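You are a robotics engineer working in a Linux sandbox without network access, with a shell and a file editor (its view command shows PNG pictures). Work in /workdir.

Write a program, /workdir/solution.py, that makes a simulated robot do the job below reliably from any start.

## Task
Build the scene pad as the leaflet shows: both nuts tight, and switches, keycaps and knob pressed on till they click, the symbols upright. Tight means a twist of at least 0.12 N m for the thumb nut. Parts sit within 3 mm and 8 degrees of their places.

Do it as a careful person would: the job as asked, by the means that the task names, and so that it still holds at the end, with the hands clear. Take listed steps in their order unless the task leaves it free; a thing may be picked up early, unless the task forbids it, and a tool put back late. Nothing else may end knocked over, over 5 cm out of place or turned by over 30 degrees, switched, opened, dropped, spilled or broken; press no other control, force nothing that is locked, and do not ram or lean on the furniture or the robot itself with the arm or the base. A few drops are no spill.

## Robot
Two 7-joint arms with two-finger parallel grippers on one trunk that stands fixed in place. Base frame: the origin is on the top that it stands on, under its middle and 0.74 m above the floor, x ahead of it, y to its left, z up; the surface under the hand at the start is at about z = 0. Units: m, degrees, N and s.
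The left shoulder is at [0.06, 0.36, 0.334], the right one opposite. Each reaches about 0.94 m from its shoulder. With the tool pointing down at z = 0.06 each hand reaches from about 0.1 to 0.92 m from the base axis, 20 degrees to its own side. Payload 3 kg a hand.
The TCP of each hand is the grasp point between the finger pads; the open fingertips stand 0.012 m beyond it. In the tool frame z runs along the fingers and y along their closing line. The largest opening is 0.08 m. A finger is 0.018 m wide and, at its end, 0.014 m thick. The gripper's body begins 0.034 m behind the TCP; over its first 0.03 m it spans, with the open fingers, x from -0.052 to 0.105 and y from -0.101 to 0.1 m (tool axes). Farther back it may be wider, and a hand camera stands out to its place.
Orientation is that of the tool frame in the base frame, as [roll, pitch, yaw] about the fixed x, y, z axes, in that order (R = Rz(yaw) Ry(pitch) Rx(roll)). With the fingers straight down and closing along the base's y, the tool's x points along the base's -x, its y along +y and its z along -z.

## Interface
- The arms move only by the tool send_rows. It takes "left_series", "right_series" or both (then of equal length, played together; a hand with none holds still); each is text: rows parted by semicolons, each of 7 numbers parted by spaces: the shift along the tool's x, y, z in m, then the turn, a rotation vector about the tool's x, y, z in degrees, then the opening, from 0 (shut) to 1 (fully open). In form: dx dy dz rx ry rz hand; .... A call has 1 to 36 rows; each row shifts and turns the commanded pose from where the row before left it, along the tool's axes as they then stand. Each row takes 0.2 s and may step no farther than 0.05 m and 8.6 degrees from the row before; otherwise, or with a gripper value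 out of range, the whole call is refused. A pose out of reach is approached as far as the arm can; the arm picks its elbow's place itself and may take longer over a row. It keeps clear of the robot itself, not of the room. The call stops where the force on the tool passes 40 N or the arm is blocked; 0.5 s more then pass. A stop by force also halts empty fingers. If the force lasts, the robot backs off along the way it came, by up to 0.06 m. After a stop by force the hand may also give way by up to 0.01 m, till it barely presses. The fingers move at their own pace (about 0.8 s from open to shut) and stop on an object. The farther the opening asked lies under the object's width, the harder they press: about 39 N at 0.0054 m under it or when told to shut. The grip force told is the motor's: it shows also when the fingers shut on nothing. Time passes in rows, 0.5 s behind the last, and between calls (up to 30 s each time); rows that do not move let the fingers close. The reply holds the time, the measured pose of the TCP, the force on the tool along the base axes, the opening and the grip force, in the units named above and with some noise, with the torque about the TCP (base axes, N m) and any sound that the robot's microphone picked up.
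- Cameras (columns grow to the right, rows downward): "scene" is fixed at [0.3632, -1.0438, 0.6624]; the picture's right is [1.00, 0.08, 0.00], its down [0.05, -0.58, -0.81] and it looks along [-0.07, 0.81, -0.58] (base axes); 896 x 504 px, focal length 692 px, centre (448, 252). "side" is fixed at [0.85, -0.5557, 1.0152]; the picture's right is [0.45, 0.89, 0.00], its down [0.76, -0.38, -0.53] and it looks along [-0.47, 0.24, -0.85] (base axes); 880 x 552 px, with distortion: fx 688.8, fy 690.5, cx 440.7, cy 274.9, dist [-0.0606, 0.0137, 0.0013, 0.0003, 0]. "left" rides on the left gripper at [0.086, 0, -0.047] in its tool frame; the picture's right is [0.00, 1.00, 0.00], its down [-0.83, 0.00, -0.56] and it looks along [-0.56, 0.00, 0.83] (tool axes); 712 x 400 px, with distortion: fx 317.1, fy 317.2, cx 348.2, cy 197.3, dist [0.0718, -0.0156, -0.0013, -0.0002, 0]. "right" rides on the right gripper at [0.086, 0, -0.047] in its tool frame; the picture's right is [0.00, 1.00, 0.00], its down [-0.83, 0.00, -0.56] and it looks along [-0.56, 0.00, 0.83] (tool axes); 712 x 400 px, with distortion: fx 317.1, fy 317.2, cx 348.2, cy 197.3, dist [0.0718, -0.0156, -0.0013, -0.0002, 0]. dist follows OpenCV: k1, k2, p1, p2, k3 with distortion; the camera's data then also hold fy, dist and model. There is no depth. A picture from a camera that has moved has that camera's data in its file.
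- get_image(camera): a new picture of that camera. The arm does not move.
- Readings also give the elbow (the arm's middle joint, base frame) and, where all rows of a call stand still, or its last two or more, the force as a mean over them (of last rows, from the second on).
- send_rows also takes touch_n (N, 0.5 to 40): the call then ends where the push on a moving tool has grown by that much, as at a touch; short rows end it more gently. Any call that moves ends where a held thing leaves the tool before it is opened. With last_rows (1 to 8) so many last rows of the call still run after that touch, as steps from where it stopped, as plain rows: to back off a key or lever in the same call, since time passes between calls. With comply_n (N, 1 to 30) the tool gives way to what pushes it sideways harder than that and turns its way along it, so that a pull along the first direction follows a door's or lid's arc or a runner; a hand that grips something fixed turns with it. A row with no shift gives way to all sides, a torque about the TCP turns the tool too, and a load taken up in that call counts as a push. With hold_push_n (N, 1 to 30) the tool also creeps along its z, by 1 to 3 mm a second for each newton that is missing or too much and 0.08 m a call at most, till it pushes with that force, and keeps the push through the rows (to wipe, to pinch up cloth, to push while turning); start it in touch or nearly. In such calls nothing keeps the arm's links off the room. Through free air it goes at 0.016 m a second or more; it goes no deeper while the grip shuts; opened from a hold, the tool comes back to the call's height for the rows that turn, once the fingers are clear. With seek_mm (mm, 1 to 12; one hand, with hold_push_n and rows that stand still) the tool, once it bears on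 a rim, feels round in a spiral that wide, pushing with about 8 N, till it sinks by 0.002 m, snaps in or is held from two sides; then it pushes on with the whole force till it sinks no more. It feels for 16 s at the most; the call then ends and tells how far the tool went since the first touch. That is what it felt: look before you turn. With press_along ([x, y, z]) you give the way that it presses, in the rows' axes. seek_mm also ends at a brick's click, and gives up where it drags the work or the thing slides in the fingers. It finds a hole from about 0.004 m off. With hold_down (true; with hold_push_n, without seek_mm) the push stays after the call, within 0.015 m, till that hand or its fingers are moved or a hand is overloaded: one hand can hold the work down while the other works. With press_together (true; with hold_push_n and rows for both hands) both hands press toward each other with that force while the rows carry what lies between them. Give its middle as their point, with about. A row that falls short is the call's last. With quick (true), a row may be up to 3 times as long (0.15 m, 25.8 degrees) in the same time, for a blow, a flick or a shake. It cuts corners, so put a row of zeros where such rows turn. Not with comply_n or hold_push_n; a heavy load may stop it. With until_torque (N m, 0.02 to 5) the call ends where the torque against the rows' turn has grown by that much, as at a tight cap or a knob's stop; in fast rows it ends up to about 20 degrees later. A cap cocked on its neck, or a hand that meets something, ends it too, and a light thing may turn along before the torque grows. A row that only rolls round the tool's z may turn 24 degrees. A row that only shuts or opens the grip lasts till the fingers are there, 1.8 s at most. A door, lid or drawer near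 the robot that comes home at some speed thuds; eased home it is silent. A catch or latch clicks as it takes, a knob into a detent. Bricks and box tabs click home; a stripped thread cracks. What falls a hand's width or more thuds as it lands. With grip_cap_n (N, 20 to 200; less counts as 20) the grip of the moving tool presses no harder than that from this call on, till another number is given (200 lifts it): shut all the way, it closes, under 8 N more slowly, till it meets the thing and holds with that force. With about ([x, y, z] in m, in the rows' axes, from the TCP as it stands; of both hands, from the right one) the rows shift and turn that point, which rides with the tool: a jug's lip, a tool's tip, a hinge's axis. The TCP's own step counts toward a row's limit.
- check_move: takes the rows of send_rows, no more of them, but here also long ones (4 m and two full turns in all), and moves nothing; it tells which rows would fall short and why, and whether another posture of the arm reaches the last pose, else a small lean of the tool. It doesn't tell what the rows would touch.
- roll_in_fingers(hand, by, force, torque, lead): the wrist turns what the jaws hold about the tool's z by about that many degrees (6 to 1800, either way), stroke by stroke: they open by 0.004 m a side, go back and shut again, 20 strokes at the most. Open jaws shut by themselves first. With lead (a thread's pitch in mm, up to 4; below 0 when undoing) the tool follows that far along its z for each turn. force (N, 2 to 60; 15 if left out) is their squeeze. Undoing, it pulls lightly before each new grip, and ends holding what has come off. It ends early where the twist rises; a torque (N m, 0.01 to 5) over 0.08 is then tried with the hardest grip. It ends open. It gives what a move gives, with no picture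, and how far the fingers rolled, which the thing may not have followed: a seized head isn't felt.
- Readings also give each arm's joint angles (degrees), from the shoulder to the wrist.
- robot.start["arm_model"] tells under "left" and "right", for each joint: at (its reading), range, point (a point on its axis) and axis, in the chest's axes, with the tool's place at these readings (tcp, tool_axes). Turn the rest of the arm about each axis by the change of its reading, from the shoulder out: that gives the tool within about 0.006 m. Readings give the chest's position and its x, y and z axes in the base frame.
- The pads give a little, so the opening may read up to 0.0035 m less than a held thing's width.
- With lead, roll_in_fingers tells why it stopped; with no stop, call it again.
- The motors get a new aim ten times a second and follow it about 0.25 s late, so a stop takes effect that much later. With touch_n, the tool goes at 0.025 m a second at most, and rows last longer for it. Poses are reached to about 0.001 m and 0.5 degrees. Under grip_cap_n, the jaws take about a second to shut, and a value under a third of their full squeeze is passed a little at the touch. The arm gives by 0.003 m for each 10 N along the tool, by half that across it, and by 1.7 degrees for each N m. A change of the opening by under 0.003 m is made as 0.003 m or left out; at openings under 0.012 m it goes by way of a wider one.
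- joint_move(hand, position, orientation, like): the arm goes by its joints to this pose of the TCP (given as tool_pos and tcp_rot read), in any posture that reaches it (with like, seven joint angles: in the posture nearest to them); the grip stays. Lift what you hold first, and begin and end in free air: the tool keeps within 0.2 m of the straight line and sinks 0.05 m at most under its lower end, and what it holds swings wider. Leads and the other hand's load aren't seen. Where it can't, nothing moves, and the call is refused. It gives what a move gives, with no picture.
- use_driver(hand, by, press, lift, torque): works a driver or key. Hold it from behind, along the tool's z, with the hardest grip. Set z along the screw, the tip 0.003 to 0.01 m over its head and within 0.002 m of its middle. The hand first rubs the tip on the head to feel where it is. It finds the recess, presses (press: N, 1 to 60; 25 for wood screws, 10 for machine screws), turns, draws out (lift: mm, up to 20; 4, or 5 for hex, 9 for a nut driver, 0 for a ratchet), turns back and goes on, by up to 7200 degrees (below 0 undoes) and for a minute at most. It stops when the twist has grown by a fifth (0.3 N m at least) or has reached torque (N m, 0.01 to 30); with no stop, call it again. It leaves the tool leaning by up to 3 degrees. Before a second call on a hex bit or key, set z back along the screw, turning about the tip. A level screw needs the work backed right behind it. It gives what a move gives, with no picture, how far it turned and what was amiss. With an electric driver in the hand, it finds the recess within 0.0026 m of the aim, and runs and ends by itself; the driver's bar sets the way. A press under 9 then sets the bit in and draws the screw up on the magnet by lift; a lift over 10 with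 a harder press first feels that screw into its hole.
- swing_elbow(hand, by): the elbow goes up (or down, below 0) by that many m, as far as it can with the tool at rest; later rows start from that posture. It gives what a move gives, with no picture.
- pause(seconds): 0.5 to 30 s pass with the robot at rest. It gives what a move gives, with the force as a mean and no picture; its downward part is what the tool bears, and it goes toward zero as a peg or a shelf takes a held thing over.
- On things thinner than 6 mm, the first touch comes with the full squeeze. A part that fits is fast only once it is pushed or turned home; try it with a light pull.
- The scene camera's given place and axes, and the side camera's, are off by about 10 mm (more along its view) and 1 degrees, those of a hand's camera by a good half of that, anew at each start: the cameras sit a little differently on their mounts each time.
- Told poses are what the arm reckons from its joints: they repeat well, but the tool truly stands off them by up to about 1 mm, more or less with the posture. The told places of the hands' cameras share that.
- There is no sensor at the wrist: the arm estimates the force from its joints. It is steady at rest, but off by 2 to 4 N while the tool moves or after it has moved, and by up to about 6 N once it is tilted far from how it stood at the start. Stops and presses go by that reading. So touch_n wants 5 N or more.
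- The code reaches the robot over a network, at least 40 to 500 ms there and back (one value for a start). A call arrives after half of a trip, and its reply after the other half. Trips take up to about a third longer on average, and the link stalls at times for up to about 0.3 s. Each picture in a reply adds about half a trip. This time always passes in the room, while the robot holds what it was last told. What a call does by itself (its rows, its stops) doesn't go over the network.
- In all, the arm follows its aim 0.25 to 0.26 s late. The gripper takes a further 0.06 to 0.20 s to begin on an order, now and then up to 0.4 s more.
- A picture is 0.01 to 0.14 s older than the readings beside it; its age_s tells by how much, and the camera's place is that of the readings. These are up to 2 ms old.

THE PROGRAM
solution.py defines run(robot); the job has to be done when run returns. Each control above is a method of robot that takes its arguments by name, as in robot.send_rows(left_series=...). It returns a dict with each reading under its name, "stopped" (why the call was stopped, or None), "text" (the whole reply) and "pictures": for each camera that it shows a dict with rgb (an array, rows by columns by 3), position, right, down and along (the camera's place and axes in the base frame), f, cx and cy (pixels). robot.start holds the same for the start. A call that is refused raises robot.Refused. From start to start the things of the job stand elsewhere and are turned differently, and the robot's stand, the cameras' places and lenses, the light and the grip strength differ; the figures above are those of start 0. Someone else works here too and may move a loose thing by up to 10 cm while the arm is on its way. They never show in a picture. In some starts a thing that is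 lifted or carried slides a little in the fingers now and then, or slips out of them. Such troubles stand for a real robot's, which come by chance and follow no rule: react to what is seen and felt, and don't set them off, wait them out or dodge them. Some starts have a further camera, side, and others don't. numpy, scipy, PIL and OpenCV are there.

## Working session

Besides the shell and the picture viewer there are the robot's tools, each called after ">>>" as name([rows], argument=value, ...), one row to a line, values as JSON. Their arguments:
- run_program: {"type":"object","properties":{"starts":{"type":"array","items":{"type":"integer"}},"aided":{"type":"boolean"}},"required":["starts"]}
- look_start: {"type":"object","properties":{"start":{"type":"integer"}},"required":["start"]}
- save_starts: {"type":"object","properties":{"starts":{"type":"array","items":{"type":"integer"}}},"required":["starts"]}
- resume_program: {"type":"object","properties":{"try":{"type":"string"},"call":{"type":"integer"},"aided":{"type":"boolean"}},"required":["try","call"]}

Start 0 reads:
time_s: 0.0
left_tool_pos: [0.6324, -0.0147, 0.2909]
left_tcp_rot: [-180.0, 0.0, -180.0]
left_force: [0.0, 0.0, 0.0]
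left_moment: [0.0, 0.0, 0.0]
left_finger_gap: 0.0799
left_finger_force: 0.0
left_joint angles: [34.3, 26.0, -1.3, 88.5, 0.6, 65.5, 32.8]
left_elbow: [0.237, 0.2421, 0.5821]
right_tool_pos: [0.3315, -0.4, 0.306]
right_tcp_rot: [180.0, 0.0, -180.0]
right_force: [0.0, 0.0, 0.0]
right_moment: [0.0, 0.0, 0.0]
right_finger_gap: 0.0799
right_finger_force: 0.0
right_joint angles: [3.8, -52.9, -11.9, 165.7, -10.3, 66.9, 0.6]
right_elbow: [-0.142, -0.3899, 0.589]
chest position: [0.0002, -0.0, 0.334]
chest axes: [[1.0, 0.0, 0.0], [0.0, 1.0, 0.0], [0.0, 0.0, 1.0]]
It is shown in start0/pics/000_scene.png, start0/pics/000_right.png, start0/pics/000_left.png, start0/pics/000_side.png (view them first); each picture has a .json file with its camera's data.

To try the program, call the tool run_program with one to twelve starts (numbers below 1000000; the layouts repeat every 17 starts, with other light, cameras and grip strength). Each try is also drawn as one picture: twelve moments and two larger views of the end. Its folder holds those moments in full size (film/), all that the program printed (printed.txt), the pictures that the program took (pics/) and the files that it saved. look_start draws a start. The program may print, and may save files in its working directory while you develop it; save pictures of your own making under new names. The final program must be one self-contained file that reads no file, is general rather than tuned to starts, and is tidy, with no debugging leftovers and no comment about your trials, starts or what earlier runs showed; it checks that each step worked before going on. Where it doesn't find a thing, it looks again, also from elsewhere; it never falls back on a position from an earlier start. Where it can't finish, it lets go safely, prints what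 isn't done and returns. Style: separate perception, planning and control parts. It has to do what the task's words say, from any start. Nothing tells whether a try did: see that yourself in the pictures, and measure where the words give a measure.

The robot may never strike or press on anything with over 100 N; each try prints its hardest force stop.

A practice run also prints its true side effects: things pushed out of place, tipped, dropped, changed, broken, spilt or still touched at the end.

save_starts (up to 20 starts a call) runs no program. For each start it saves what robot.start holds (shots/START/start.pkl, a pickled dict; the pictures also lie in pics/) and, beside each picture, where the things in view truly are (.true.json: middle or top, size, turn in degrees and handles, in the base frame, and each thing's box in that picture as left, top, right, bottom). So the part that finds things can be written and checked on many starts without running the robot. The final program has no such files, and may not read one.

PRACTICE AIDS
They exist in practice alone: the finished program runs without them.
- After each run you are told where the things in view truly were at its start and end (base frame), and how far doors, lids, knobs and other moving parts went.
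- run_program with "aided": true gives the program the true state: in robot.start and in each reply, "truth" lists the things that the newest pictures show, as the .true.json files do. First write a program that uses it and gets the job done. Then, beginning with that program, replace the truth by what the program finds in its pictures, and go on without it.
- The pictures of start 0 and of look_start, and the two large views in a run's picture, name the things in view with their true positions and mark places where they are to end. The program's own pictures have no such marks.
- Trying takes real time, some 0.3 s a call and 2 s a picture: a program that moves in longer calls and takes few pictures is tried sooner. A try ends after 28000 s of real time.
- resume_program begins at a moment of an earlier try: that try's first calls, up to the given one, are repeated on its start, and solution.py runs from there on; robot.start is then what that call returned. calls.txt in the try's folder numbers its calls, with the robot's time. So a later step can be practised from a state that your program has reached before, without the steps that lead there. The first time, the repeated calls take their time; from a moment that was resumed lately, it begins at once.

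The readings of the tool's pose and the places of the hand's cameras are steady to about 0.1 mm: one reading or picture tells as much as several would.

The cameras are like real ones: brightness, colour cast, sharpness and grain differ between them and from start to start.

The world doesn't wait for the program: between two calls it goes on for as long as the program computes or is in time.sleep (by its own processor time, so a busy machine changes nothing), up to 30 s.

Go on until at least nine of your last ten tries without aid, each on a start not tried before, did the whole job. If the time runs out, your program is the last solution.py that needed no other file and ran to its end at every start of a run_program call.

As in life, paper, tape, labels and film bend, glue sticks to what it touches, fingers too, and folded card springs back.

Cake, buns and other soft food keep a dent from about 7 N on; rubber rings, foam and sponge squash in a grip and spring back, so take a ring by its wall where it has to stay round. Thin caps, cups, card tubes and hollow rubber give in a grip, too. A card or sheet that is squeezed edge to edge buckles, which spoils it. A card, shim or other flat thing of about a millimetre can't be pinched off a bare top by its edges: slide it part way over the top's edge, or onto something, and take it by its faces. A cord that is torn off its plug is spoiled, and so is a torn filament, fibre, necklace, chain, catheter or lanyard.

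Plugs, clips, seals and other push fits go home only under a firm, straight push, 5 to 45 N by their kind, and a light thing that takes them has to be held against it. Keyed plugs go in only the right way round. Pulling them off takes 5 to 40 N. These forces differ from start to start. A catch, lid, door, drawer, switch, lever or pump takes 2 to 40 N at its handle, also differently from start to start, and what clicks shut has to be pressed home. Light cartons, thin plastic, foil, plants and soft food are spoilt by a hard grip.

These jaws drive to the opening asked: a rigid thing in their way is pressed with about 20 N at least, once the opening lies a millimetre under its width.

```bash
cd /workdir; ls -laR . | head -50; for f in start0/pics/*.json; do echo $f; cat $f; echo; done; nproc; free -g; python3 --version
```

```text
.:
total 16
drwxr-xr-x  4 agent agent 4096 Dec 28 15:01 .
drwxr-xr-x 22 root  root  4096 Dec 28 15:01 ..
drwxr-xr-x  2 agent agent 4096 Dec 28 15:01 pics
drwxr-xr-x  3 agent agent 4096 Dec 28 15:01 start0

./pics:
total 8
drwxr-xr-x 2 agent agent 4096 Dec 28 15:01 .
drwxr-xr-x 4 agent agent 4096 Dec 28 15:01 ..

./start0:
total 12
drwxr-xr-x 3 agent agent 4096 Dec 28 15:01 .
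drwxr-xr-x 4 agent agent 4096 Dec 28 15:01 ..
drwxr-xr-x 2 agent agent 4096 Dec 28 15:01 pics

./start0/pics:
total 2000
drwxr-xr-x 2 agent agent   4096 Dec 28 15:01 .
drwxr-xr-x 3 agent agent   4096 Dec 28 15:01 ..
-rw-r--r-- 1 agent agent    275 Jan  1  1970 000_left.json
-rw-r--r-- 1 agent agent 410303 Jan  1  1970 000_left.png
-rw-r--r-- 1 agent agent    273 Jan  1  1970 000_right.json
-rw-r--r-- 1 agent agent 359873 Jan  1  1970 000_right.png
-rw-r--r-- 1 agent agent    198 Jan  1  1970 000_scene.json
-rw-r--r-- 1 agent agent 601389 Jan  1  1970 000_scene.png
-rw-r--r-- 1 agent agent    271 Jan  1  1970 000_side.json
-rw-r--r-- 1 agent agent 645485 Jan  1  1970 000_side.png
start0/pics/000_left.json
{"position": [0.5464, -0.0154, 0.3381], "right": [0.0009, 1.0, 0.002], "down": [0.8274, -0.0019, 0.5617], "along": [0.5617, 0.0011, -0.8274], "f": 317.1, "cx": 348.2, "cy": 197.3, "fy": 317.2, "dist": [0.0718, -0.0156, -0.0013, -0.0002, 0], "model": "radial", "age_s": 0.039}
start0/pics/000_right.json
{"position": [0.245, -0.4005, 0.3534], "right": [0.0011, 1.0, 0.0022], "down": [0.8271, -0.0021, 0.562], "along": [0.562, 0.0012, -0.8271], "f": 317.1, "cx": 348.2, "cy": 197.3, "fy": 317.2, "dist": [0.0718, -0.0156, -0.0013, -0.0002, 0], "model": "radial", "age_s": 0.019}
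start0/pics/000_scene.json
{"position": [0.3632, -1.0438, 0.6624], "right": [0.9967, 0.0816, 0.0], "down": [0.0475, -0.5799, -0.8133], "along": [-0.0663, 0.8106, -0.5818], "f": 692.4, "cx": 448.0, "cy": 252.0, "age_s": 0.017}
start0/pics/000_side.json
{"position": [0.85, -0.5557, 1.0152], "right": [0.4487, 0.8937, 0.0], "down": [0.76, -0.3816, -0.526], "along": [-0.4701, 0.2361, -0.8505], "f": 688.8, "cx": 440.7, "cy": 274.9, "fy": 690.5, "dist": [-0.0606, 0.0137, 0.0013, 0.0003, 0], "model": "radial", "age_s": 0.025}
2
               total        used        free      shared  buff/cache   available
Mem:               3           0           3           0           0           3
Swap:              0           0           0
Python 3.13.15
```

View /workdir/start0/pics/000_scene.png

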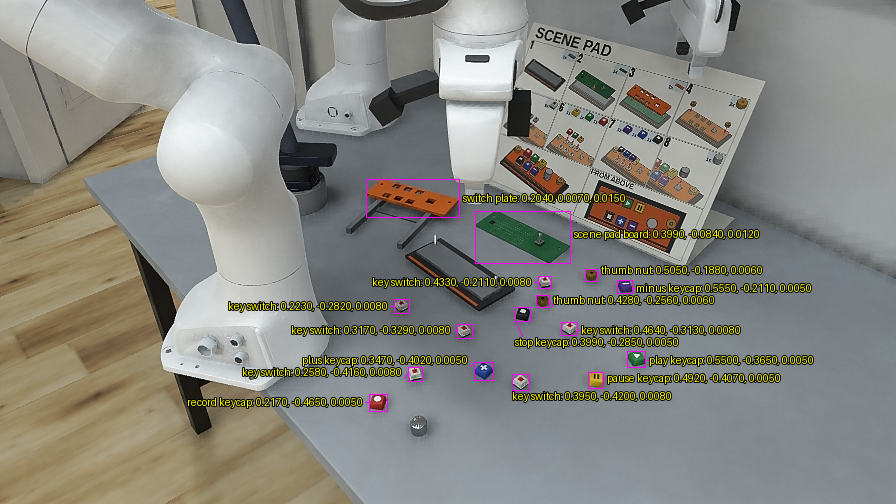

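View /workdir/start0/pics/000_left.png

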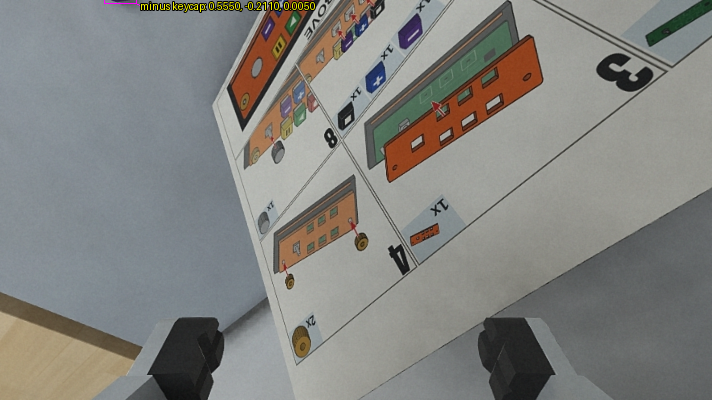

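View /workdir/start0/pics/000_right.png

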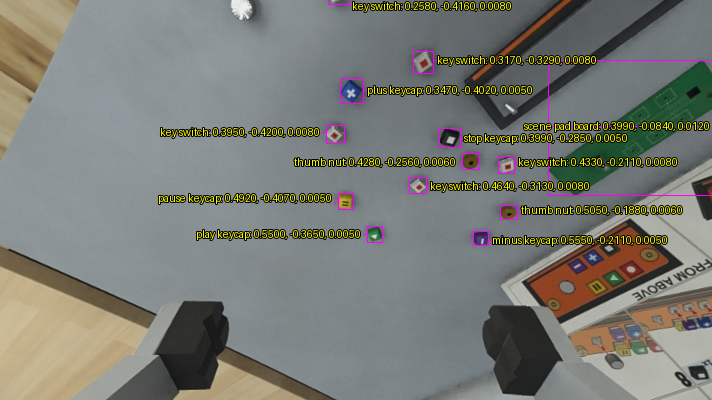

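View /workdir/start0/pics/000_side.png

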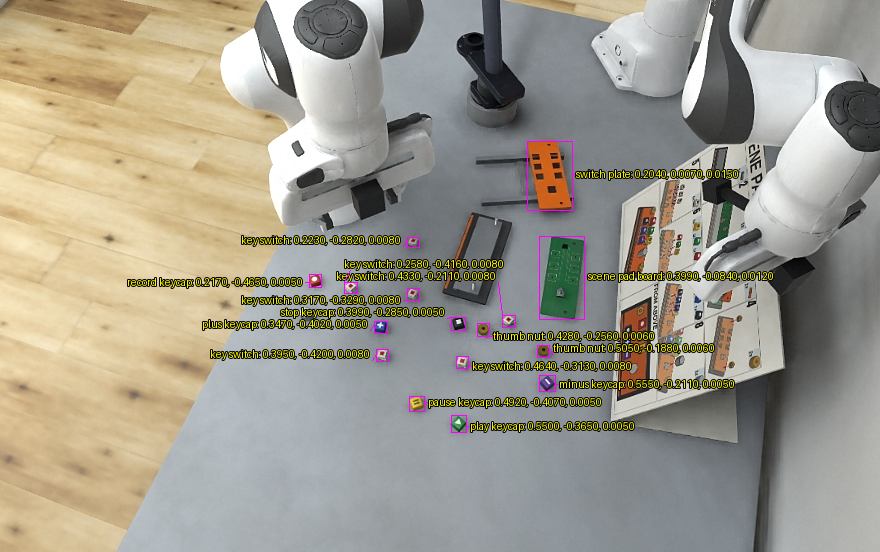

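>>> save_starts(starts=[0,1,2,3,4,5,6,7,8,9,10,11,12,13,14,15,16])

```text
shots/0: start.pkl, pics/000_scene.true.json, pics/000_right.true.json, pics/000_left.true.json, pics/000_side.true.json
shots/1: start.pkl, pics/000_scene.true.json, pics/000_right.true.json, pics/000_left.true.json, pics/000_side.true.json
shots/2: start.pkl, pics/000_scene.true.json, pics/000_right.true.json, pics/000_left.true.json, pics/000_side.true.json
shots/3: start.pkl, pics/000_scene.true.json, pics/000_right.true.json, pics/000_left.true.json, pics/000_side.true.json
shots/4: start.pkl, pics/000_scene.true.json, pics/000_right.true.json, pics/000_left.true.json, pics/000_side.true.json
shots/5: start.pkl, pics/000_scene.true.json, pics/000_right.true.json, pics/000_left.true.json, pics/000_side.true.json
shots/6: start.pkl, pics/000_scene.true.json, pics/000_right.true.json, pics/000_left.true.json, pics/000_side.true.json
shots/7: start.pkl, pics/000_scene.true.json, pics/000_right.true.json, pics/000_left.true.json, pics/000_side.true.json
shots/8: start.pkl, pics/000_scene.true.json, pics/000_right.true.json, pics/000_left.true.json, pics/000_side.true.json
shots/9: start.pkl, pics/000_scene.true.json, pics/000_right.true.json, pics/000_left.true.json
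shots/10: start.pkl, pics/000_scene.true.json, pics/000_right.true.json, pics/000_left.true.json
shots/11: start.pkl, pics/000_scene.true.json, pics/000_right.true.json, pics/000_left.true.json, pics/000_side.true.json
shots/12: start.pkl, pics/000_scene.true.json, pics/000_right.true.json, pics/000_left.true.json, pics/000_side.true.json
shots/13: start.pkl, pics/000_scene.true.json, pics/000_right.true.json, pics/000_left.true.json, pics/000_side.true.json
shots/14: start.pkl, pics/000_scene.true.json, pics/000_right.true.json, pics/000_left.true.json, pics/000_side.true.json
shots/15: start.pkl, pics/000_scene.true.json, pics/000_right.true.json, pics/000_left.true.json, pics/000_side.true.json
shots/16: start.pkl, pics/000_scene.true.json, pics/000_right.true.json, pics/000_left.true.json, pics/000_side.true.json
```

```bash
cd /workdir; ls shots/0 shots/0/pics; cat shots/0/pics/000_scene.true.json; echo; python3 -c "
import pickle
d=pickle.load(open('shots/0/start.pkl','rb'))
for k,v in d.items():
    if k=='pictures':
        for c,p in v.items(): print(c,{a:(b if a!='rgb' else b.shape) for a,b in p.items()})
    else: print(k,repr(v))
"; pip list 2>/dev/null
```

```text
shots/0:
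pics
start.pkl

shots/0/pics:
000_left.json
000_left.png
000_left.true.json
000_right.json
000_right.png
000_right.true.json
000_scene.json
000_scene.png
000_scene.true.json
000_side.json
000_side.png
000_side.true.json
{"time_s": 0.0, "things": [{"name": "scene pad board", "centre": [0.399, -0.084, 0.012], "size": [0.16, 0.058, 0.026], "yaw": -39.0, "tilt": 4, "foot_top_z": [-0.003, 0.027], "box": [475, 211, 570, 263]}, {"name": "switch plate", "centre": [0.204, 0.007, 0.015], "size": [0.16, 0.058, 0.005], "yaw": -23.0, "tilt": 0, "foot_top_z": [0.012, 0.017], "box": [366, 179, 459, 217]}, {"name": "thumb nut", "centre": [0.428, -0.256, 0.006], "size": [0.018, 0.018, 0.011], "yaw": 136.0, "tilt": 0, "foot_top_z": [0.0, 0.011], "box": [536, 295, 549, 307]}, {"name": "thumb nut", "centre": [0.505, -0.188, 0.006], "size": [0.018, 0.018, 0.011], "yaw": 92.0, "tilt": 0, "foot_top_z": [0.0, 0.011], "box": [585, 269, 597, 281]}, {"name": "key switch", "centre": [0.317, -0.329, 0.008], "size": [0.016, 0.016, 0.015], "yaw": -54.0, "tilt": 0, "foot_top_z": [0.0, 0.015], "box": [457, 324, 472, 338]}, {"name": "key switch", "centre": [0.395, -0.42, 0.008], "size": [0.016, 0.016, 0.015], "yaw": 49.0, "tilt": 0, "foot_top_z": [0.0, 0.015], "box": [512, 374, 529, 390]}, {"name": "key switch", "centre": [0.464, -0.313, 0.008], "size": [0.016, 0.016, 0.015], "yaw": 138.0, "tilt": 0, "foot_top_z": [0.0, 0.015], "box": [561, 322, 577, 335]}, {"name": "key switch", "centre": [0.433, -0.211, 0.008], "size": [0.016, 0.016, 0.015], "yaw": -68.0, "tilt": 0, "foot_top_z": [0.0, 0.015], "box": [538, 276, 551, 288]}, {"name": "key switch", "centre": [0.258, -0.416, 0.008], "size": [0.016, 0.016, 0.015], "yaw": 111.0, "tilt": 0, "foot_top_z": [0.0, 0.015], "box": [408, 367, 422, 381]}, {"name": "key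 switch", "centre": [0.223, -0.282, 0.008], "size": [0.016, 0.016, 0.015], "yaw": 42.0, "tilt": 0, "foot_top_z": [0.0, 0.015], "box": [394, 299, 409, 313]}, {"name": "record keycap", "centre": [0.217, -0.465, 0.005], "size": [0.018, 0.018, 0.01], "yaw": -7.0, "tilt": 0, "foot_top_z": [0.0, 0.01], "box": [369, 394, 387, 411]}, {"name": "play keycap", "centre": [0.55, -0.365, 0.005], "size": [0.018, 0.018, 0.01], "yaw": 21.0, "tilt": 0, "foot_top_z": [0.0, 0.01], "box": [627, 351, 645, 367]}, {"name": "pause keycap", "centre": [0.492, -0.407, 0.005], "size": [0.018, 0.018, 0.01], "yaw": -6.0, "tilt": 0, "foot_top_z": [0.0, 0.01], "box": [588, 372, 603, 388]}, {"name": "stop keycap", "centre": [0.399, -0.285, 0.005], "size": [0.018, 0.018, 0.01], "yaw": 77.0, "tilt": 0, "foot_top_z": [0.0, 0.01], "box": [515, 307, 530, 321]}, {"name": "plus keycap", "centre": [0.347, -0.402, 0.005], "size": [0.018, 0.018, 0.01], "yaw": 143.0, "tilt": 0, "foot_top_z": [0.0, 0.01], "box": [474, 362, 493, 380]}, {"name": "minus keycap", "centre": [0.555, -0.211, 0.005], "size": [0.018, 0.018, 0.01], "yaw": 10.0, "tilt": 0, "foot_top_z": [0.0, 0.01], "box": [617, 280, 632, 293]}]}
stopped None
text 'time_s: 0.0\nleft_tool_pos: [0.6324, -0.0147, 0.2909]\nleft_tcp_rot: [-180.0, 0.0, -180.0]\nleft_force: [0.0, 0.0, 0.0]\nleft_moment: [0.0, 0.0, 0.0]\nleft_finger_gap: 0.0799\nleft_finger_force: 0.0\nleft_joint angles: [34.3, 26.0, -1.3, 88.5, 0.6, 65.5, 32.8]\nleft_elbow: [0.237, 0.2421, 0.5821]\nright_tool_pos: [0.3315, -0.4, 0.306]\nright_tcp_rot: [180.0, 0.0, -180.0]\nright_force: [0.0, 0.0, 0.0]\nright_moment: [0.0, 0.0, 0.0]\nright_finger_gap: 0.0799\nright_finger_force: 0.0\nright_joint angles: [3.8, -52.9, -11.9, 165.7, -10.3, 66.9, 0.6]\nright_elbow: [-0.142, -0.3899, 0.589]\nchest position: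 [0.0002, -0.0, 0.334]\nchest axes: [[1.0, 0.0, 0.0], [0.0, 1.0, 0.0], [0.0, 0.0, 1.0]]'
time_s 0.0
left_tool_pos [0.6324, -0.0147, 0.2909]
left_tcp_rot [-180.0, 0.0, -180.0]
left_force [0.0, 0.0, 0.0]
left_moment [0.0, 0.0, 0.0]
left_finger_gap 0.0799
left_finger_force 0.0
left_joint angles [34.3, 26.0, -1.3, 88.5, 0.6, 65.5, 32.8]
left_elbow [0.237, 0.2421, 0.5821]
right_tool_pos [0.3315, -0.4, 0.306]
right_tcp_rot [180.0, 0.0, -180.0]
right_force [0.0, 0.0, 0.0]
right_moment [0.0, 0.0, 0.0]
right_finger_gap 0.0799
right_finger_force 0.0
right_joint angles [3.8, -52.9, -11.9, 165.7, -10.3, 66.9, 0.6]
right_elbow [-0.142, -0.3899, 0.589]
chest position [0.0002, -0.0, 0.334]
chest axes [[1.0, 0.0, 0.0], [0.0, 1.0, 0.0], [0.0, 0.0, 1.0]]
scene {'position': array([ 0.3632, -1.0438,  0.6624]), 'right': array([0.9967, 0.0816, 0.    ]), 'down': array([ 0.0475, -0.5799, -0.8133]), 'along': array([-0.0663,  0.8106, -0.5818]), 'f': 692.4, 'cx': 448.0, 'cy': 252.0, 'age_s': 0.017, 'rgb': (504, 896, 3)}
right {'position': array([ 0.245 , -0.4005,  0.3534]), 'right': array([0.0011, 1.    , 0.0022]), 'down': array([ 0.8271, -0.0021,  0.562 ]), 'along': array([ 0.562 ,  0.0012, -0.8271]), 'f': 317.1, 'cx': 348.2, 'cy': 197.3, 'fy': 317.2, 'dist': array([ 0.0718, -0.0156, -0.0013, -0.0002,  0.    ]), 'model': 'radial', 'age_s': 0.019, 'rgb': (400, 712, 3)}
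left {'position': array([ 0.5464, -0.0154,  0.3381]), 'right': array([9.e-04, 1.e+00, 2.e-03]), 'down': array([ 0.8274, -0.0019,  0.5617]), 'along': array([ 0.5617,  0.0011, -0.8274]), 'f': 317.1, 'cx': 348.2, 'cy': 197.3, 'fy': 317.2, 'dist': array([ 0.0718, -0.0156, -0.0013, -0.0002,  0.    ]), 'model': 'radial', 'age_s': 0.039, 'rgb': (400, 712, 3)}
side {'position': array([ 0.85  , -0.5557,  1.0152]), 'right': array([0.4487, 0.8937, 0.    ]), 'down': array([ 0.76  , -0.3816, -0.526 ]), 'along': array([-0.4701,  0.2361, -0.8505]), 'f': 688.8, 'cx': 440.7, 'cy': 274.9, 'fy': 690.5, 'dist': array([-0.0606,  0.0137,  0.0013,  0.0003,  0.    ]), 'model': 'radial', 'age_s': 0.025, 'rgb': (552, 880, 3)}
arm_model {'left': {'at': [34.29, 25.97, -1.32, 88.5, 0.63, 65.52, 32.84], 'range': [[-164.0, 164.0], [-99.0, 99.0], [-164.0, 164.0], [6.0, 174.0], [-164.0, 164.0], [-33.0, 179.0], [-209.0, 119.0]], 'point': [[0.06, 0.36, 0.0], [0.06, 0.36, 0.0], [0.1743, 0.282, 0.2841], [0.2367, 0.2418, 0.248], [0.5585, 0.033, 0.164], [0.5585, 0.033, 0.164], [0.6325, -0.0148, 0.057]], 'axis': [[0.0, 0.0, -1.0], [0.5634, 0.8262, 0.0], [-0.3618, 0.2467, -0.899], [0.5462, 0.8376, 0.0101], [-0.7647, 0.4937, 0.4142], [0.5424, 0.8401, 0.0], [-0.0001, 0.0001, 1.0]], 'slides': [False, False, False, False, False, False, False], 'tcp': [0.6325, -0.0148, -0.043], 'tool_axes': [[-1.0, 0.0, -0.0001], [0.0, 1.0, -0.0001], [0.0001, -0.0001, -1.0]]}, 'right': {'at': [3.78, -52.92, -11.91, 165.73, -10.3, 66.92, 0.6], 'range': [[-164.0, 164.0], [-99.0, 99.0], [-164.0, 164.0], [6.0, 174.0], [-164.0, 164.0], [-33.0, 179.0], [-209.0, 119.0]], 'point': [[0.06, -0.36, 0.0], [0.06, -0.36, 0.0], [-0.1916, -0.3766, 0.1906], [-0.1419, -0.3904, 0.255], [0.2434, -0.4011, 0.1791], [0.2434, -0.4011, 0.1791], [0.3314, -0.4001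, 0.0721]], 'axis': [[0.0, 0.0, 1.0], [-0.0659, 0.9978, 0.0], [-0.7961, -0.0526, 0.6029], [0.0597, 0.9845, 0.1647], [0.9199, 0.0098, -0.392], [-0.0105, 0.9999, 0.0001], [0.0001, 0.0002, -1.0]], 'slides': [False, False, False, False, False, False, False], 'tcp': [0.3314, -0.4001, -0.0279], 'tool_axes': [[-1.0, 0.0, -0.0001], [0.0, 1.0, 0.0002], [0.0001, 0.0002, -1.0]]}}
```

```bash
cd /workdir; python3 -c "
import numpy, scipy, cv2, PIL
print(numpy.__version__, scipy.__version__, cv2.__version__, PIL.__version__)
import pickle, json, glob
for s in range(17):
    d=pickle.load(open(f'shots/{s}/start.pkl','rb'))
    print(s, d['left_tool_pos'], d['left_tcp_rot'], d['right_tool_pos'], d['right_tcp_rot'], d['chest position'], [ (c,p['rgb'].shape, p['f']) for c,p in d['pictures'].items()])
    th={}
    for f in glob.glob(f'shots/{s}/pics/*.true.json'):
        for t in json.load(open(f))['things']:
            th[(t['name'],tuple(t.get('centre',t.get('top',[]))))]=t
    for k,t in sorted(th.items()):
        if 'keycap' in k[0] or 'nut' in k[0] or 'key switch' in k[0]: continue
        print('    ',{a:b for a,b in t.items() if a!='box'})
    import numpy as np
    P=np.array([k[1] for k in th if 'keycap' in k[0] or 'nut' in k[0] or 'key switch' in k[0]])
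    print('    small', len(P), P.min(0), P.max(0))
"; python3 -c "import matplotlib" ; python3 -c "import mujoco"; python3 -c "import torch"; python3 -c "import sklearn"
```

```text
2.3.5 1.16.1 4.12.0 12.3.0
0 [0.6324, -0.0147, 0.2909] [-180.0, 0.0, -180.0] [0.3315, -0.4, 0.306] [180.0, 0.0, -180.0] [0.0002, -0.0, 0.334] [('scene', (504, 896, 3), 692.4), ('right', (400, 712, 3), 317.1), ('left', (400, 712, 3), 317.1), ('side', (552, 880, 3), 688.8)]
     {'name': 'scene pad board', 'centre': [0.399, -0.084, 0.012], 'size': [0.16, 0.058, 0.026], 'yaw': -39.0, 'tilt': 4, 'foot_top_z': [-0.003, 0.027]}
     {'name': 'switch plate', 'centre': [0.204, 0.007, 0.015], 'size': [0.16, 0.058, 0.005], 'yaw': -23.0, 'tilt': 0, 'foot_top_z': [0.012, 0.017]}
    small 14 [ 0.217 -0.465  0.005] [ 0.555 -0.188  0.008]
1 [0.42, 0.4354, 0.3481] [180.0, 0.1, 180.0] [0.484, 0.0304, 0.3032] [180.0, 0.0, -179.9] [0.0, -0.0001, 0.334] [('scene', (504, 896, 3), 692.4), ('right', (400, 712, 3), 317.1), ('left', (400, 712, 3), 317.1), ('side', (552, 880, 3), 670.4)]
     {'name': 'leaflet', 'centre': [0.583, 0.047, 0.133], 'size': [0.42, 0.193, 0.265], 'yaw': -143.0, 'tilt': 0, 'foot_top_z': [0.0, 0.265]}
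     {'name': 'scene pad board', 'centre': [0.281, 0.378, 0.012], 'size': [0.16, 0.058, 0.026], 'yaw': 52.0, 'tilt': 4, 'foot_top_z': [-0.003, 0.027]}
     {'name': 'switch plate', 'centre': [0.5, 0.301, 0.015], 'size': [0.16, 0.058, 0.005], 'yaw': -134.0, 'tilt': 0, 'foot_top_z': [0.012, 0.017]}
     {'name': 'volume knob', 'centre': [0.063, 0.052, 0.008], 'size': [0.02, 0.02, 0.016], 'yaw': -125.0, 'tilt': 0, 'foot_top_z': [0.0, 0.016]}
    small 12 [ 0.112 -0.055  0.005] [0.398 0.303 0.008]
2 [0.5895, -0.09, 0.3404] [-179.9, -0.1, -179.9] [0.3406, -0.3939, 0.3396] [-179.9, -0.1, -179.9] [0.0002, -0.0001, 0.334] [('scene', (504, 896, 3), 380.9), ('right', (400, 712, 3), 317.1), ('left', (400, 712, 3), 317.1), ('side', (552, 880, 3), 684.4)]
     {'name': 'scene pad board', 'centre': [0.162, 0.097, 0.012], 'size': [0.16, 0.058, 0.026], 'yaw': 126.0, 'tilt': 4, 'foot_top_z': [-0.003, 0.027]}
     {'name': 'switch plate', 'centre': [0.396, 0.053, 0.015], 'size': [0.16, 0.058, 0.005], 'yaw': -97.0, 'tilt': 0, 'foot_top_z': [0.012, 0.017]}
    small 14 [ 0.055 -0.484  0.005] [ 0.423 -0.117  0.008]
3 [0.5954, -0.0637, 0.2976] [180.0, 0.1, 179.9] [0.3684, -0.5561, 0.3042] [180.0, 0.1, -179.6] [-0.0, -0.0001, 0.3341] [('scene', (504, 896, 3), 310.2), ('right', (400, 712, 3), 317.1), ('left', (400, 712, 3), 317.1), ('side', (552, 880, 3), 688.8)]
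     {'name': 'scene pad board', 'centre': [0.197, 0.06, 0.012], 'size': [0.16, 0.058, 0.026], 'yaw': -17.0, 'tilt': 4, 'foot_top_z': [-0.003, 0.027]}
     {'name': 'switch plate', 'centre': [0.345, 0.14, 0.015], 'size': [0.16, 0.058, 0.005], 'yaw': -101.0, 'tilt': 0, 'foot_top_z': [0.012, 0.017]}
    small 14 [ 0.047 -0.475  0.005] [ 0.404 -0.013  0.008]
4 [0.554, -0.0828, 0.2896] [180.0, 0.0, -179.9] [0.3587, -0.5479, 0.3225] [-180.0, 0.0, -180.0] [-0.0, -0.0, 0.334] [('scene', (504, 896, 3), 664.4), ('right', (400, 712, 3), 317.1), ('left', (400, 712, 3), 317.1), ('side', (552, 880, 3), 688.8)]
     {'name': 'scene pad board', 'centre': [0.292, 0.008, 0.022], 'size': [0.16, 0.058, 0.026], 'yaw': -99.0, 'tilt': 0, 'foot_top_z': [0.009, 0.035]}
     {'name': 'switch plate', 'centre': [0.382, -0.007, 0.015], 'size': [0.16, 0.058, 0.005], 'yaw': -99.0, 'tilt': 0, 'foot_top_z': [0.012, 0.017]}
    small 14 [ 0.122 -0.575  0.005] [ 0.431 -0.167  0.008]
5 [0.5328, -0.014, 0.2765] [180.0, 0.0, -179.9] [0.4028, -0.4602, 0.3062] [-180.0, 0.0, 180.0] [0.0, -0.0, 0.3339] [('scene', (504, 896, 3), 692.4), ('right', (400, 712, 3), 317.1), ('left', (400, 712, 3), 317.1), ('side', (552, 880, 3), 688.8)]
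     {'name': 'scene pad board', 'centre': [0.117, -0.095, 0.012], 'size': [0.16, 0.058, 0.026], 'yaw': -90.0, 'tilt': 4, 'foot_top_z': [-0.003, 0.027]}
     {'name': 'switch plate', 'centre': [0.296, 0.035, 0.015], 'size': [0.16, 0.058, 0.005], 'yaw': -91.0, 'tilt': 0, 'foot_top_z': [0.012, 0.017]}
    small 14 [ 0.108 -0.512  0.005] [0.461 0.123 0.008]
6 [0.5951, -0.0948, 0.3232] [-180.0, 0.0, -179.9] [0.0691, -0.7799, 0.2701] [180.0, 0.0, 180.0] [-0.0002, -0.0, 0.3339] [('scene', (504, 896, 3), 692.4), ('right', (400, 712, 3), 317.1), ('left', (400, 712, 3), 317.1), ('side', (552, 880, 3), 688.8)]
     {'name': 'scene pad board', 'centre': [0.13, -0.166, 0.012], 'size': [0.16, 0.058, 0.026], 'yaw': -98.0, 'tilt': 4, 'foot_top_z': [-0.003, 0.027]}
     {'name': 'switch plate', 'centre': [0.322, 0.006, 0.015], 'size': [0.16, 0.058, 0.005], 'yaw': -92.0, 'tilt': 0, 'foot_top_z': [0.012, 0.017]}
    small 14 [ 0.094 -0.588  0.005] [0.456 0.05  0.008]
7 [0.5573, -0.0502, 0.2864] [-180.0, 0.0, 180.0] [0.3731, -0.5589, 0.2983] [-180.0, 0.0, -179.9] [-0.0001, -0.0, 0.334] [('scene', (504, 896, 3), 381.9), ('right', (400, 712, 3), 317.1), ('left', (400, 712, 3), 317.1), ('side', (552, 880, 3), 688.8)]
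     {'name': 'scene pad board', 'centre': [0.155, 0.129, 0.012], 'size': [0.16, 0.058, 0.026], 'yaw': -154.0, 'tilt': 4, 'foot_top_z': [-0.003, 0.027]}
     {'name': 'switch plate', 'centre': [0.394, 0.084, 0.015], 'size': [0.16, 0.058, 0.005], 'yaw': -85.0, 'tilt': 0, 'foot_top_z': [0.012, 0.017]}
    small 14 [ 0.071 -0.462  0.005] [ 0.513 -0.012  0.008]
8 [0.4339, 0.461, 0.3282] [180.0, 0.0, -180.0] [0.5806, -0.0289, 0.2787] [179.9, 0.0, 180.0] [0.0001, -0.0001, 0.3339] [('scene', (504, 896, 3), 690.6), ('right', (400, 712, 3), 317.1), ('left', (400, 712, 3), 317.1), ('side', (552, 880, 3), 688.8)]
     {'name': 'scene pad board', 'centre': [0.202, 0.273, 0.012], 'size': [0.16, 0.058, 0.026], 'yaw': -151.0, 'tilt': 4, 'foot_top_z': [-0.003, 0.027]}
     {'name': 'switch plate', 'centre': [0.5, 0.325, 0.015], 'size': [0.16, 0.058, 0.005], 'yaw': -102.0, 'tilt': 0, 'foot_top_z': [0.012, 0.017]}
    small 14 [-0.031 -0.072  0.005] [0.469 0.318 0.008]
9 [0.4848, 0.0198, 0.275] [-180.0, 0.0, 180.0] [0.4197, -0.4324, 0.3194] [180.0, 0.0, -179.9] [0.0001, -0.0001, 0.3339] [('scene', (504, 896, 3), 322.8), ('right', (400, 712, 3), 317.1), ('left', (400, 712, 3), 317.1)]
     {'name': 'leaflet', 'centre': [0.557, -0.018, 0.133], 'size': [0.42, 0.193, 0.265], 'yaw': -83.0, 'tilt': 0, 'foot_top_z': [0.0, 0.265]}
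     {'name': 'parts rest', 'centre': [0.319, 0.211, 0.006], 'size': [0.11, 0.17, 0.012], 'yaw': -72.0, 'tilt': 0, 'foot_top_z': [0.0, 0.012]}
     {'name': 'scene pad board', 'centre': [0.07, 0.146, 0.012], 'size': [0.16, 0.058, 0.026], 'yaw': 97.0, 'tilt': 4, 'foot_top_z': [-0.003, 0.027]}
     {'name': 'switch plate', 'centre': [0.363, 0.225, 0.015], 'size': [0.16, 0.058, 0.005], 'yaw': -72.0, 'tilt': 0, 'foot_top_z': [0.012, 0.017]}
     {'name': 'volume knob', 'centre': [0.154, -0.074, 0.008], 'size': [0.02, 0.02, 0.016], 'yaw': 25.0, 'tilt': 0, 'foot_top_z': [0.0, 0.016]}
    small 11 [ 0.057 -0.264  0.005] [ 0.399 -0.001  0.008]
10 [0.484, -0.031, 0.328] [-180.0, 0.0, -179.9] [0.4789, -0.4711, 0.2805] [180.0, 0.0, -179.9] [0.0, -0.0, 0.334] [('scene', (504, 896, 3), 360.1), ('right', (400, 712, 3), 317.1), ('left', (400, 712, 3), 317.1)]
     {'name': 'scene pad board', 'centre': [0.194, 0.253, 0.016], 'size': [0.16, 0.058, 0.026], 'yaw': 168.0, 'tilt': 12, 'foot_top_z': [-0.003, 0.035]}
     {'name': 'switch plate', 'centre': [0.323, 0.208, 0.015], 'size': [0.16, 0.058, 0.005], 'yaw': -116.0, 'tilt': 0, 'foot_top_z': [0.012, 0.017]}
    small 14 [ 0.027 -0.371  0.005] [0.4   0.073 0.008]
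11 [0.5503, -0.1037, 0.2648] [180.0, 0.0, 180.0] [0.3795, -0.4611, 0.2537] [179.9, -0.1, 180.0] [-0.0001, 0.0001, 0.3338] [('scene', (504, 896, 3), 692.4), ('right', (400, 712, 3), 317.1), ('left', (400, 712, 3), 317.1), ('side', (552, 880, 3), 688.8)]
     {'name': 'scene pad board', 'centre': [0.078, -0.175, 0.012], 'size': [0.16, 0.058, 0.026], 'yaw': 69.0, 'tilt': 4, 'foot_top_z': [-0.003, 0.027]}
     {'name': 'switch plate', 'centre': [0.21, 0.054, 0.015], 'size': [0.16, 0.058, 0.005], 'yaw': -30.0, 'tilt': 0, 'foot_top_z': [0.012, 0.017]}
    small 14 [ 0.188 -0.477  0.005] [ 0.544 -0.124  0.008]
12 [0.6357, -0.0093, 0.3079] [180.0, 0.0, 180.0] [0.3488, -0.4999, 0.2681] [-180.0, 0.0, -180.0] [-0.0001, -0.0002, 0.3338] [('scene', (504, 896, 3), 692.4), ('right', (400, 712, 3), 317.1), ('left', (400, 712, 3), 317.1), ('side', (552, 880, 3), 688.8)]
     {'name': 'scene pad board', 'centre': [0.066, 0.212, 0.012], 'size': [0.16, 0.058, 0.026], 'yaw': -153.0, 'tilt': 4, 'foot_top_z': [-0.003, 0.027]}
     {'name': 'switch plate', 'centre': [0.286, 0.228, 0.015], 'size': [0.16, 0.058, 0.005], 'yaw': -88.0, 'tilt': 0, 'foot_top_z': [0.012, 0.017]}
    small 14 [ 0.038 -0.36   0.005] [0.361 0.052 0.008]
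13 [0.5728, -0.0869, 0.3212] [179.9, 0.0, 180.0] [0.0691, -0.7796, 0.2539] [-180.0, 0.0, -180.0] [-0.0001, 0.0, 0.334] [('scene', (504, 896, 3), 309.9), ('right', (400, 712, 3), 317.1), ('left', (400, 712, 3), 317.1), ('side', (552, 880, 3), 688.8)]
     {'name': 'scene pad board', 'centre': [0.11, -0.182, 0.012], 'size': [0.16, 0.058, 0.026], 'yaw': -2.0, 'tilt': 4, 'foot_top_z': [-0.003, 0.027]}
     {'name': 'switch plate', 'centre': [0.422, -0.027, 0.015], 'size': [0.16, 0.058, 0.005], 'yaw': -78.0, 'tilt': 0, 'foot_top_z': [0.012, 0.017]}
    small 14 [ 0.111 -0.593  0.005] [ 0.435 -0.014  0.008]
14 [0.4856, -0.0067, 0.3048] [-180.0, 0.0, -179.9] [0.3804, -0.5534, 0.306] [-180.0, 0.0, 180.0] [0.0001, -0.0, 0.334] [('scene', (504, 896, 3), 310.4), ('right', (400, 712, 3), 317.1), ('left', (400, 712, 3), 317.1), ('side', (552, 880, 3), 688.8)]
     {'name': 'scene pad board', 'centre': [0.184, 0.051, 0.022], 'size': [0.16, 0.058, 0.026], 'yaw': -121.0, 'tilt': 0, 'foot_top_z': [0.009, 0.035]}
     {'name': 'switch plate', 'centre': [0.31, 0.058, 0.015], 'size': [0.16, 0.058, 0.005], 'yaw': -85.0, 'tilt': 0, 'foot_top_z': [0.012, 0.017]}
     {'name': 'volume knob', 'centre': [0.261, -0.461, 0.008], 'size': [0.02, 0.02, 0.016], 'yaw': -26.0, 'tilt': 0, 'foot_top_z': [0.0, 0.016]}
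    small 13 [ 0.075 -0.468  0.005] [0.432 0.002 0.008]
15 [0.385, 0.5228, 0.2986] [180.0, 0.0, 180.0] [0.5233, 0.077, 0.3144] [180.0, 0.0, -180.0] [-0.0001, -0.0001, 0.334] [('scene', (504, 896, 3), 677.7), ('right', (400, 712, 3), 317.1), ('left', (400, 712, 3), 317.1), ('side', (552, 880, 3), 688.8)]
     {'name': 'scene pad board', 'centre': [0.316, 0.431, 0.017], 'size': [0.16, 0.058, 0.026], 'yaw': -166.0, 'tilt': 5, 'foot_top_z': [-0.003, 0.037]}
     {'name': 'switch plate', 'centre': [0.458, 0.341, 0.015], 'size': [0.16, 0.058, 0.005], 'yaw': -166.0, 'tilt': 0, 'foot_top_z': [0.012, 0.017]}
    small 14 [ 0.02  -0.118  0.005] [0.425 0.318 0.008]
16 [0.565, -0.0378, 0.3188] [180.0, 0.0, -179.9] [0.4225, -0.5226, 0.2468] [-179.9, 0.0, -179.9] [-0.0002, -0.0002, 0.3342] [('scene', (504, 896, 3), 344.2), ('right', (400, 712, 3), 317.1), ('left', (400, 712, 3), 317.1), ('side', (552, 880, 3), 688.8)]
     {'name': 'scene pad board', 'centre': [0.35, -0.05, 0.012], 'size': [0.16, 0.058, 0.026], 'yaw': -91.0, 'tilt': 4, 'foot_top_z': [-0.003, 0.027]}
     {'name': 'switch plate', 'centre': [0.23, -0.019, 0.015], 'size': [0.16, 0.058, 0.005], 'yaw': -109.0, 'tilt': 0, 'foot_top_z': [0.012, 0.017]}
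     {'name': 'volume knob', 'centre': [0.417, -0.532, 0.008], 'size': [0.02, 0.02, 0.016], 'yaw': -13.0, 'tilt': 0, 'foot_top_z': [0.0, 0.016]}
    small 13 [ 0.094 -0.571  0.005] [ 0.448 -0.162  0.008]Traceback (most recent call last):
  File "<string>", line 1, in <module>
    import matplotlib
ModuleNotFoundError: No module named 'matplotlib'
Traceback (most recent call last):
  File "<string>", line 1, in <module>
    import torch
ModuleNotFoundError: No module named 'torch'
Traceback (most recent call last):
  File "<string>", line 1, in <module>
    import sklearn
ModuleNotFoundError: No module named 'sklearn'
```

```bash
cd /workdir; mkdir -p tmp; python3 -c "
from PIL import Image
ims=[Image.open(f'shots/{s}/pics/000_scene.png') for s in range(17)]
print([i.size for i in ims])
for k in range(3):
    W=Image.new('RGB',(896*2,504*3))
    for j,im in enumerate(ims[k*6:k*6+6]):
        W.paste(im.resize((896,504)),((j%2)*896,(j//2)*504))
    W.save(f'tmp/m{k}.png')
"
```

```text
[(896, 504), (896, 504), (896, 504), (896, 504), (896, 504), (896, 504), (896, 504), (896, 504), (896, 504), (896, 504), (896, 504), (896, 504), (896, 504), (896, 504), (896, 504), (896, 504), (896, 504)]
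```

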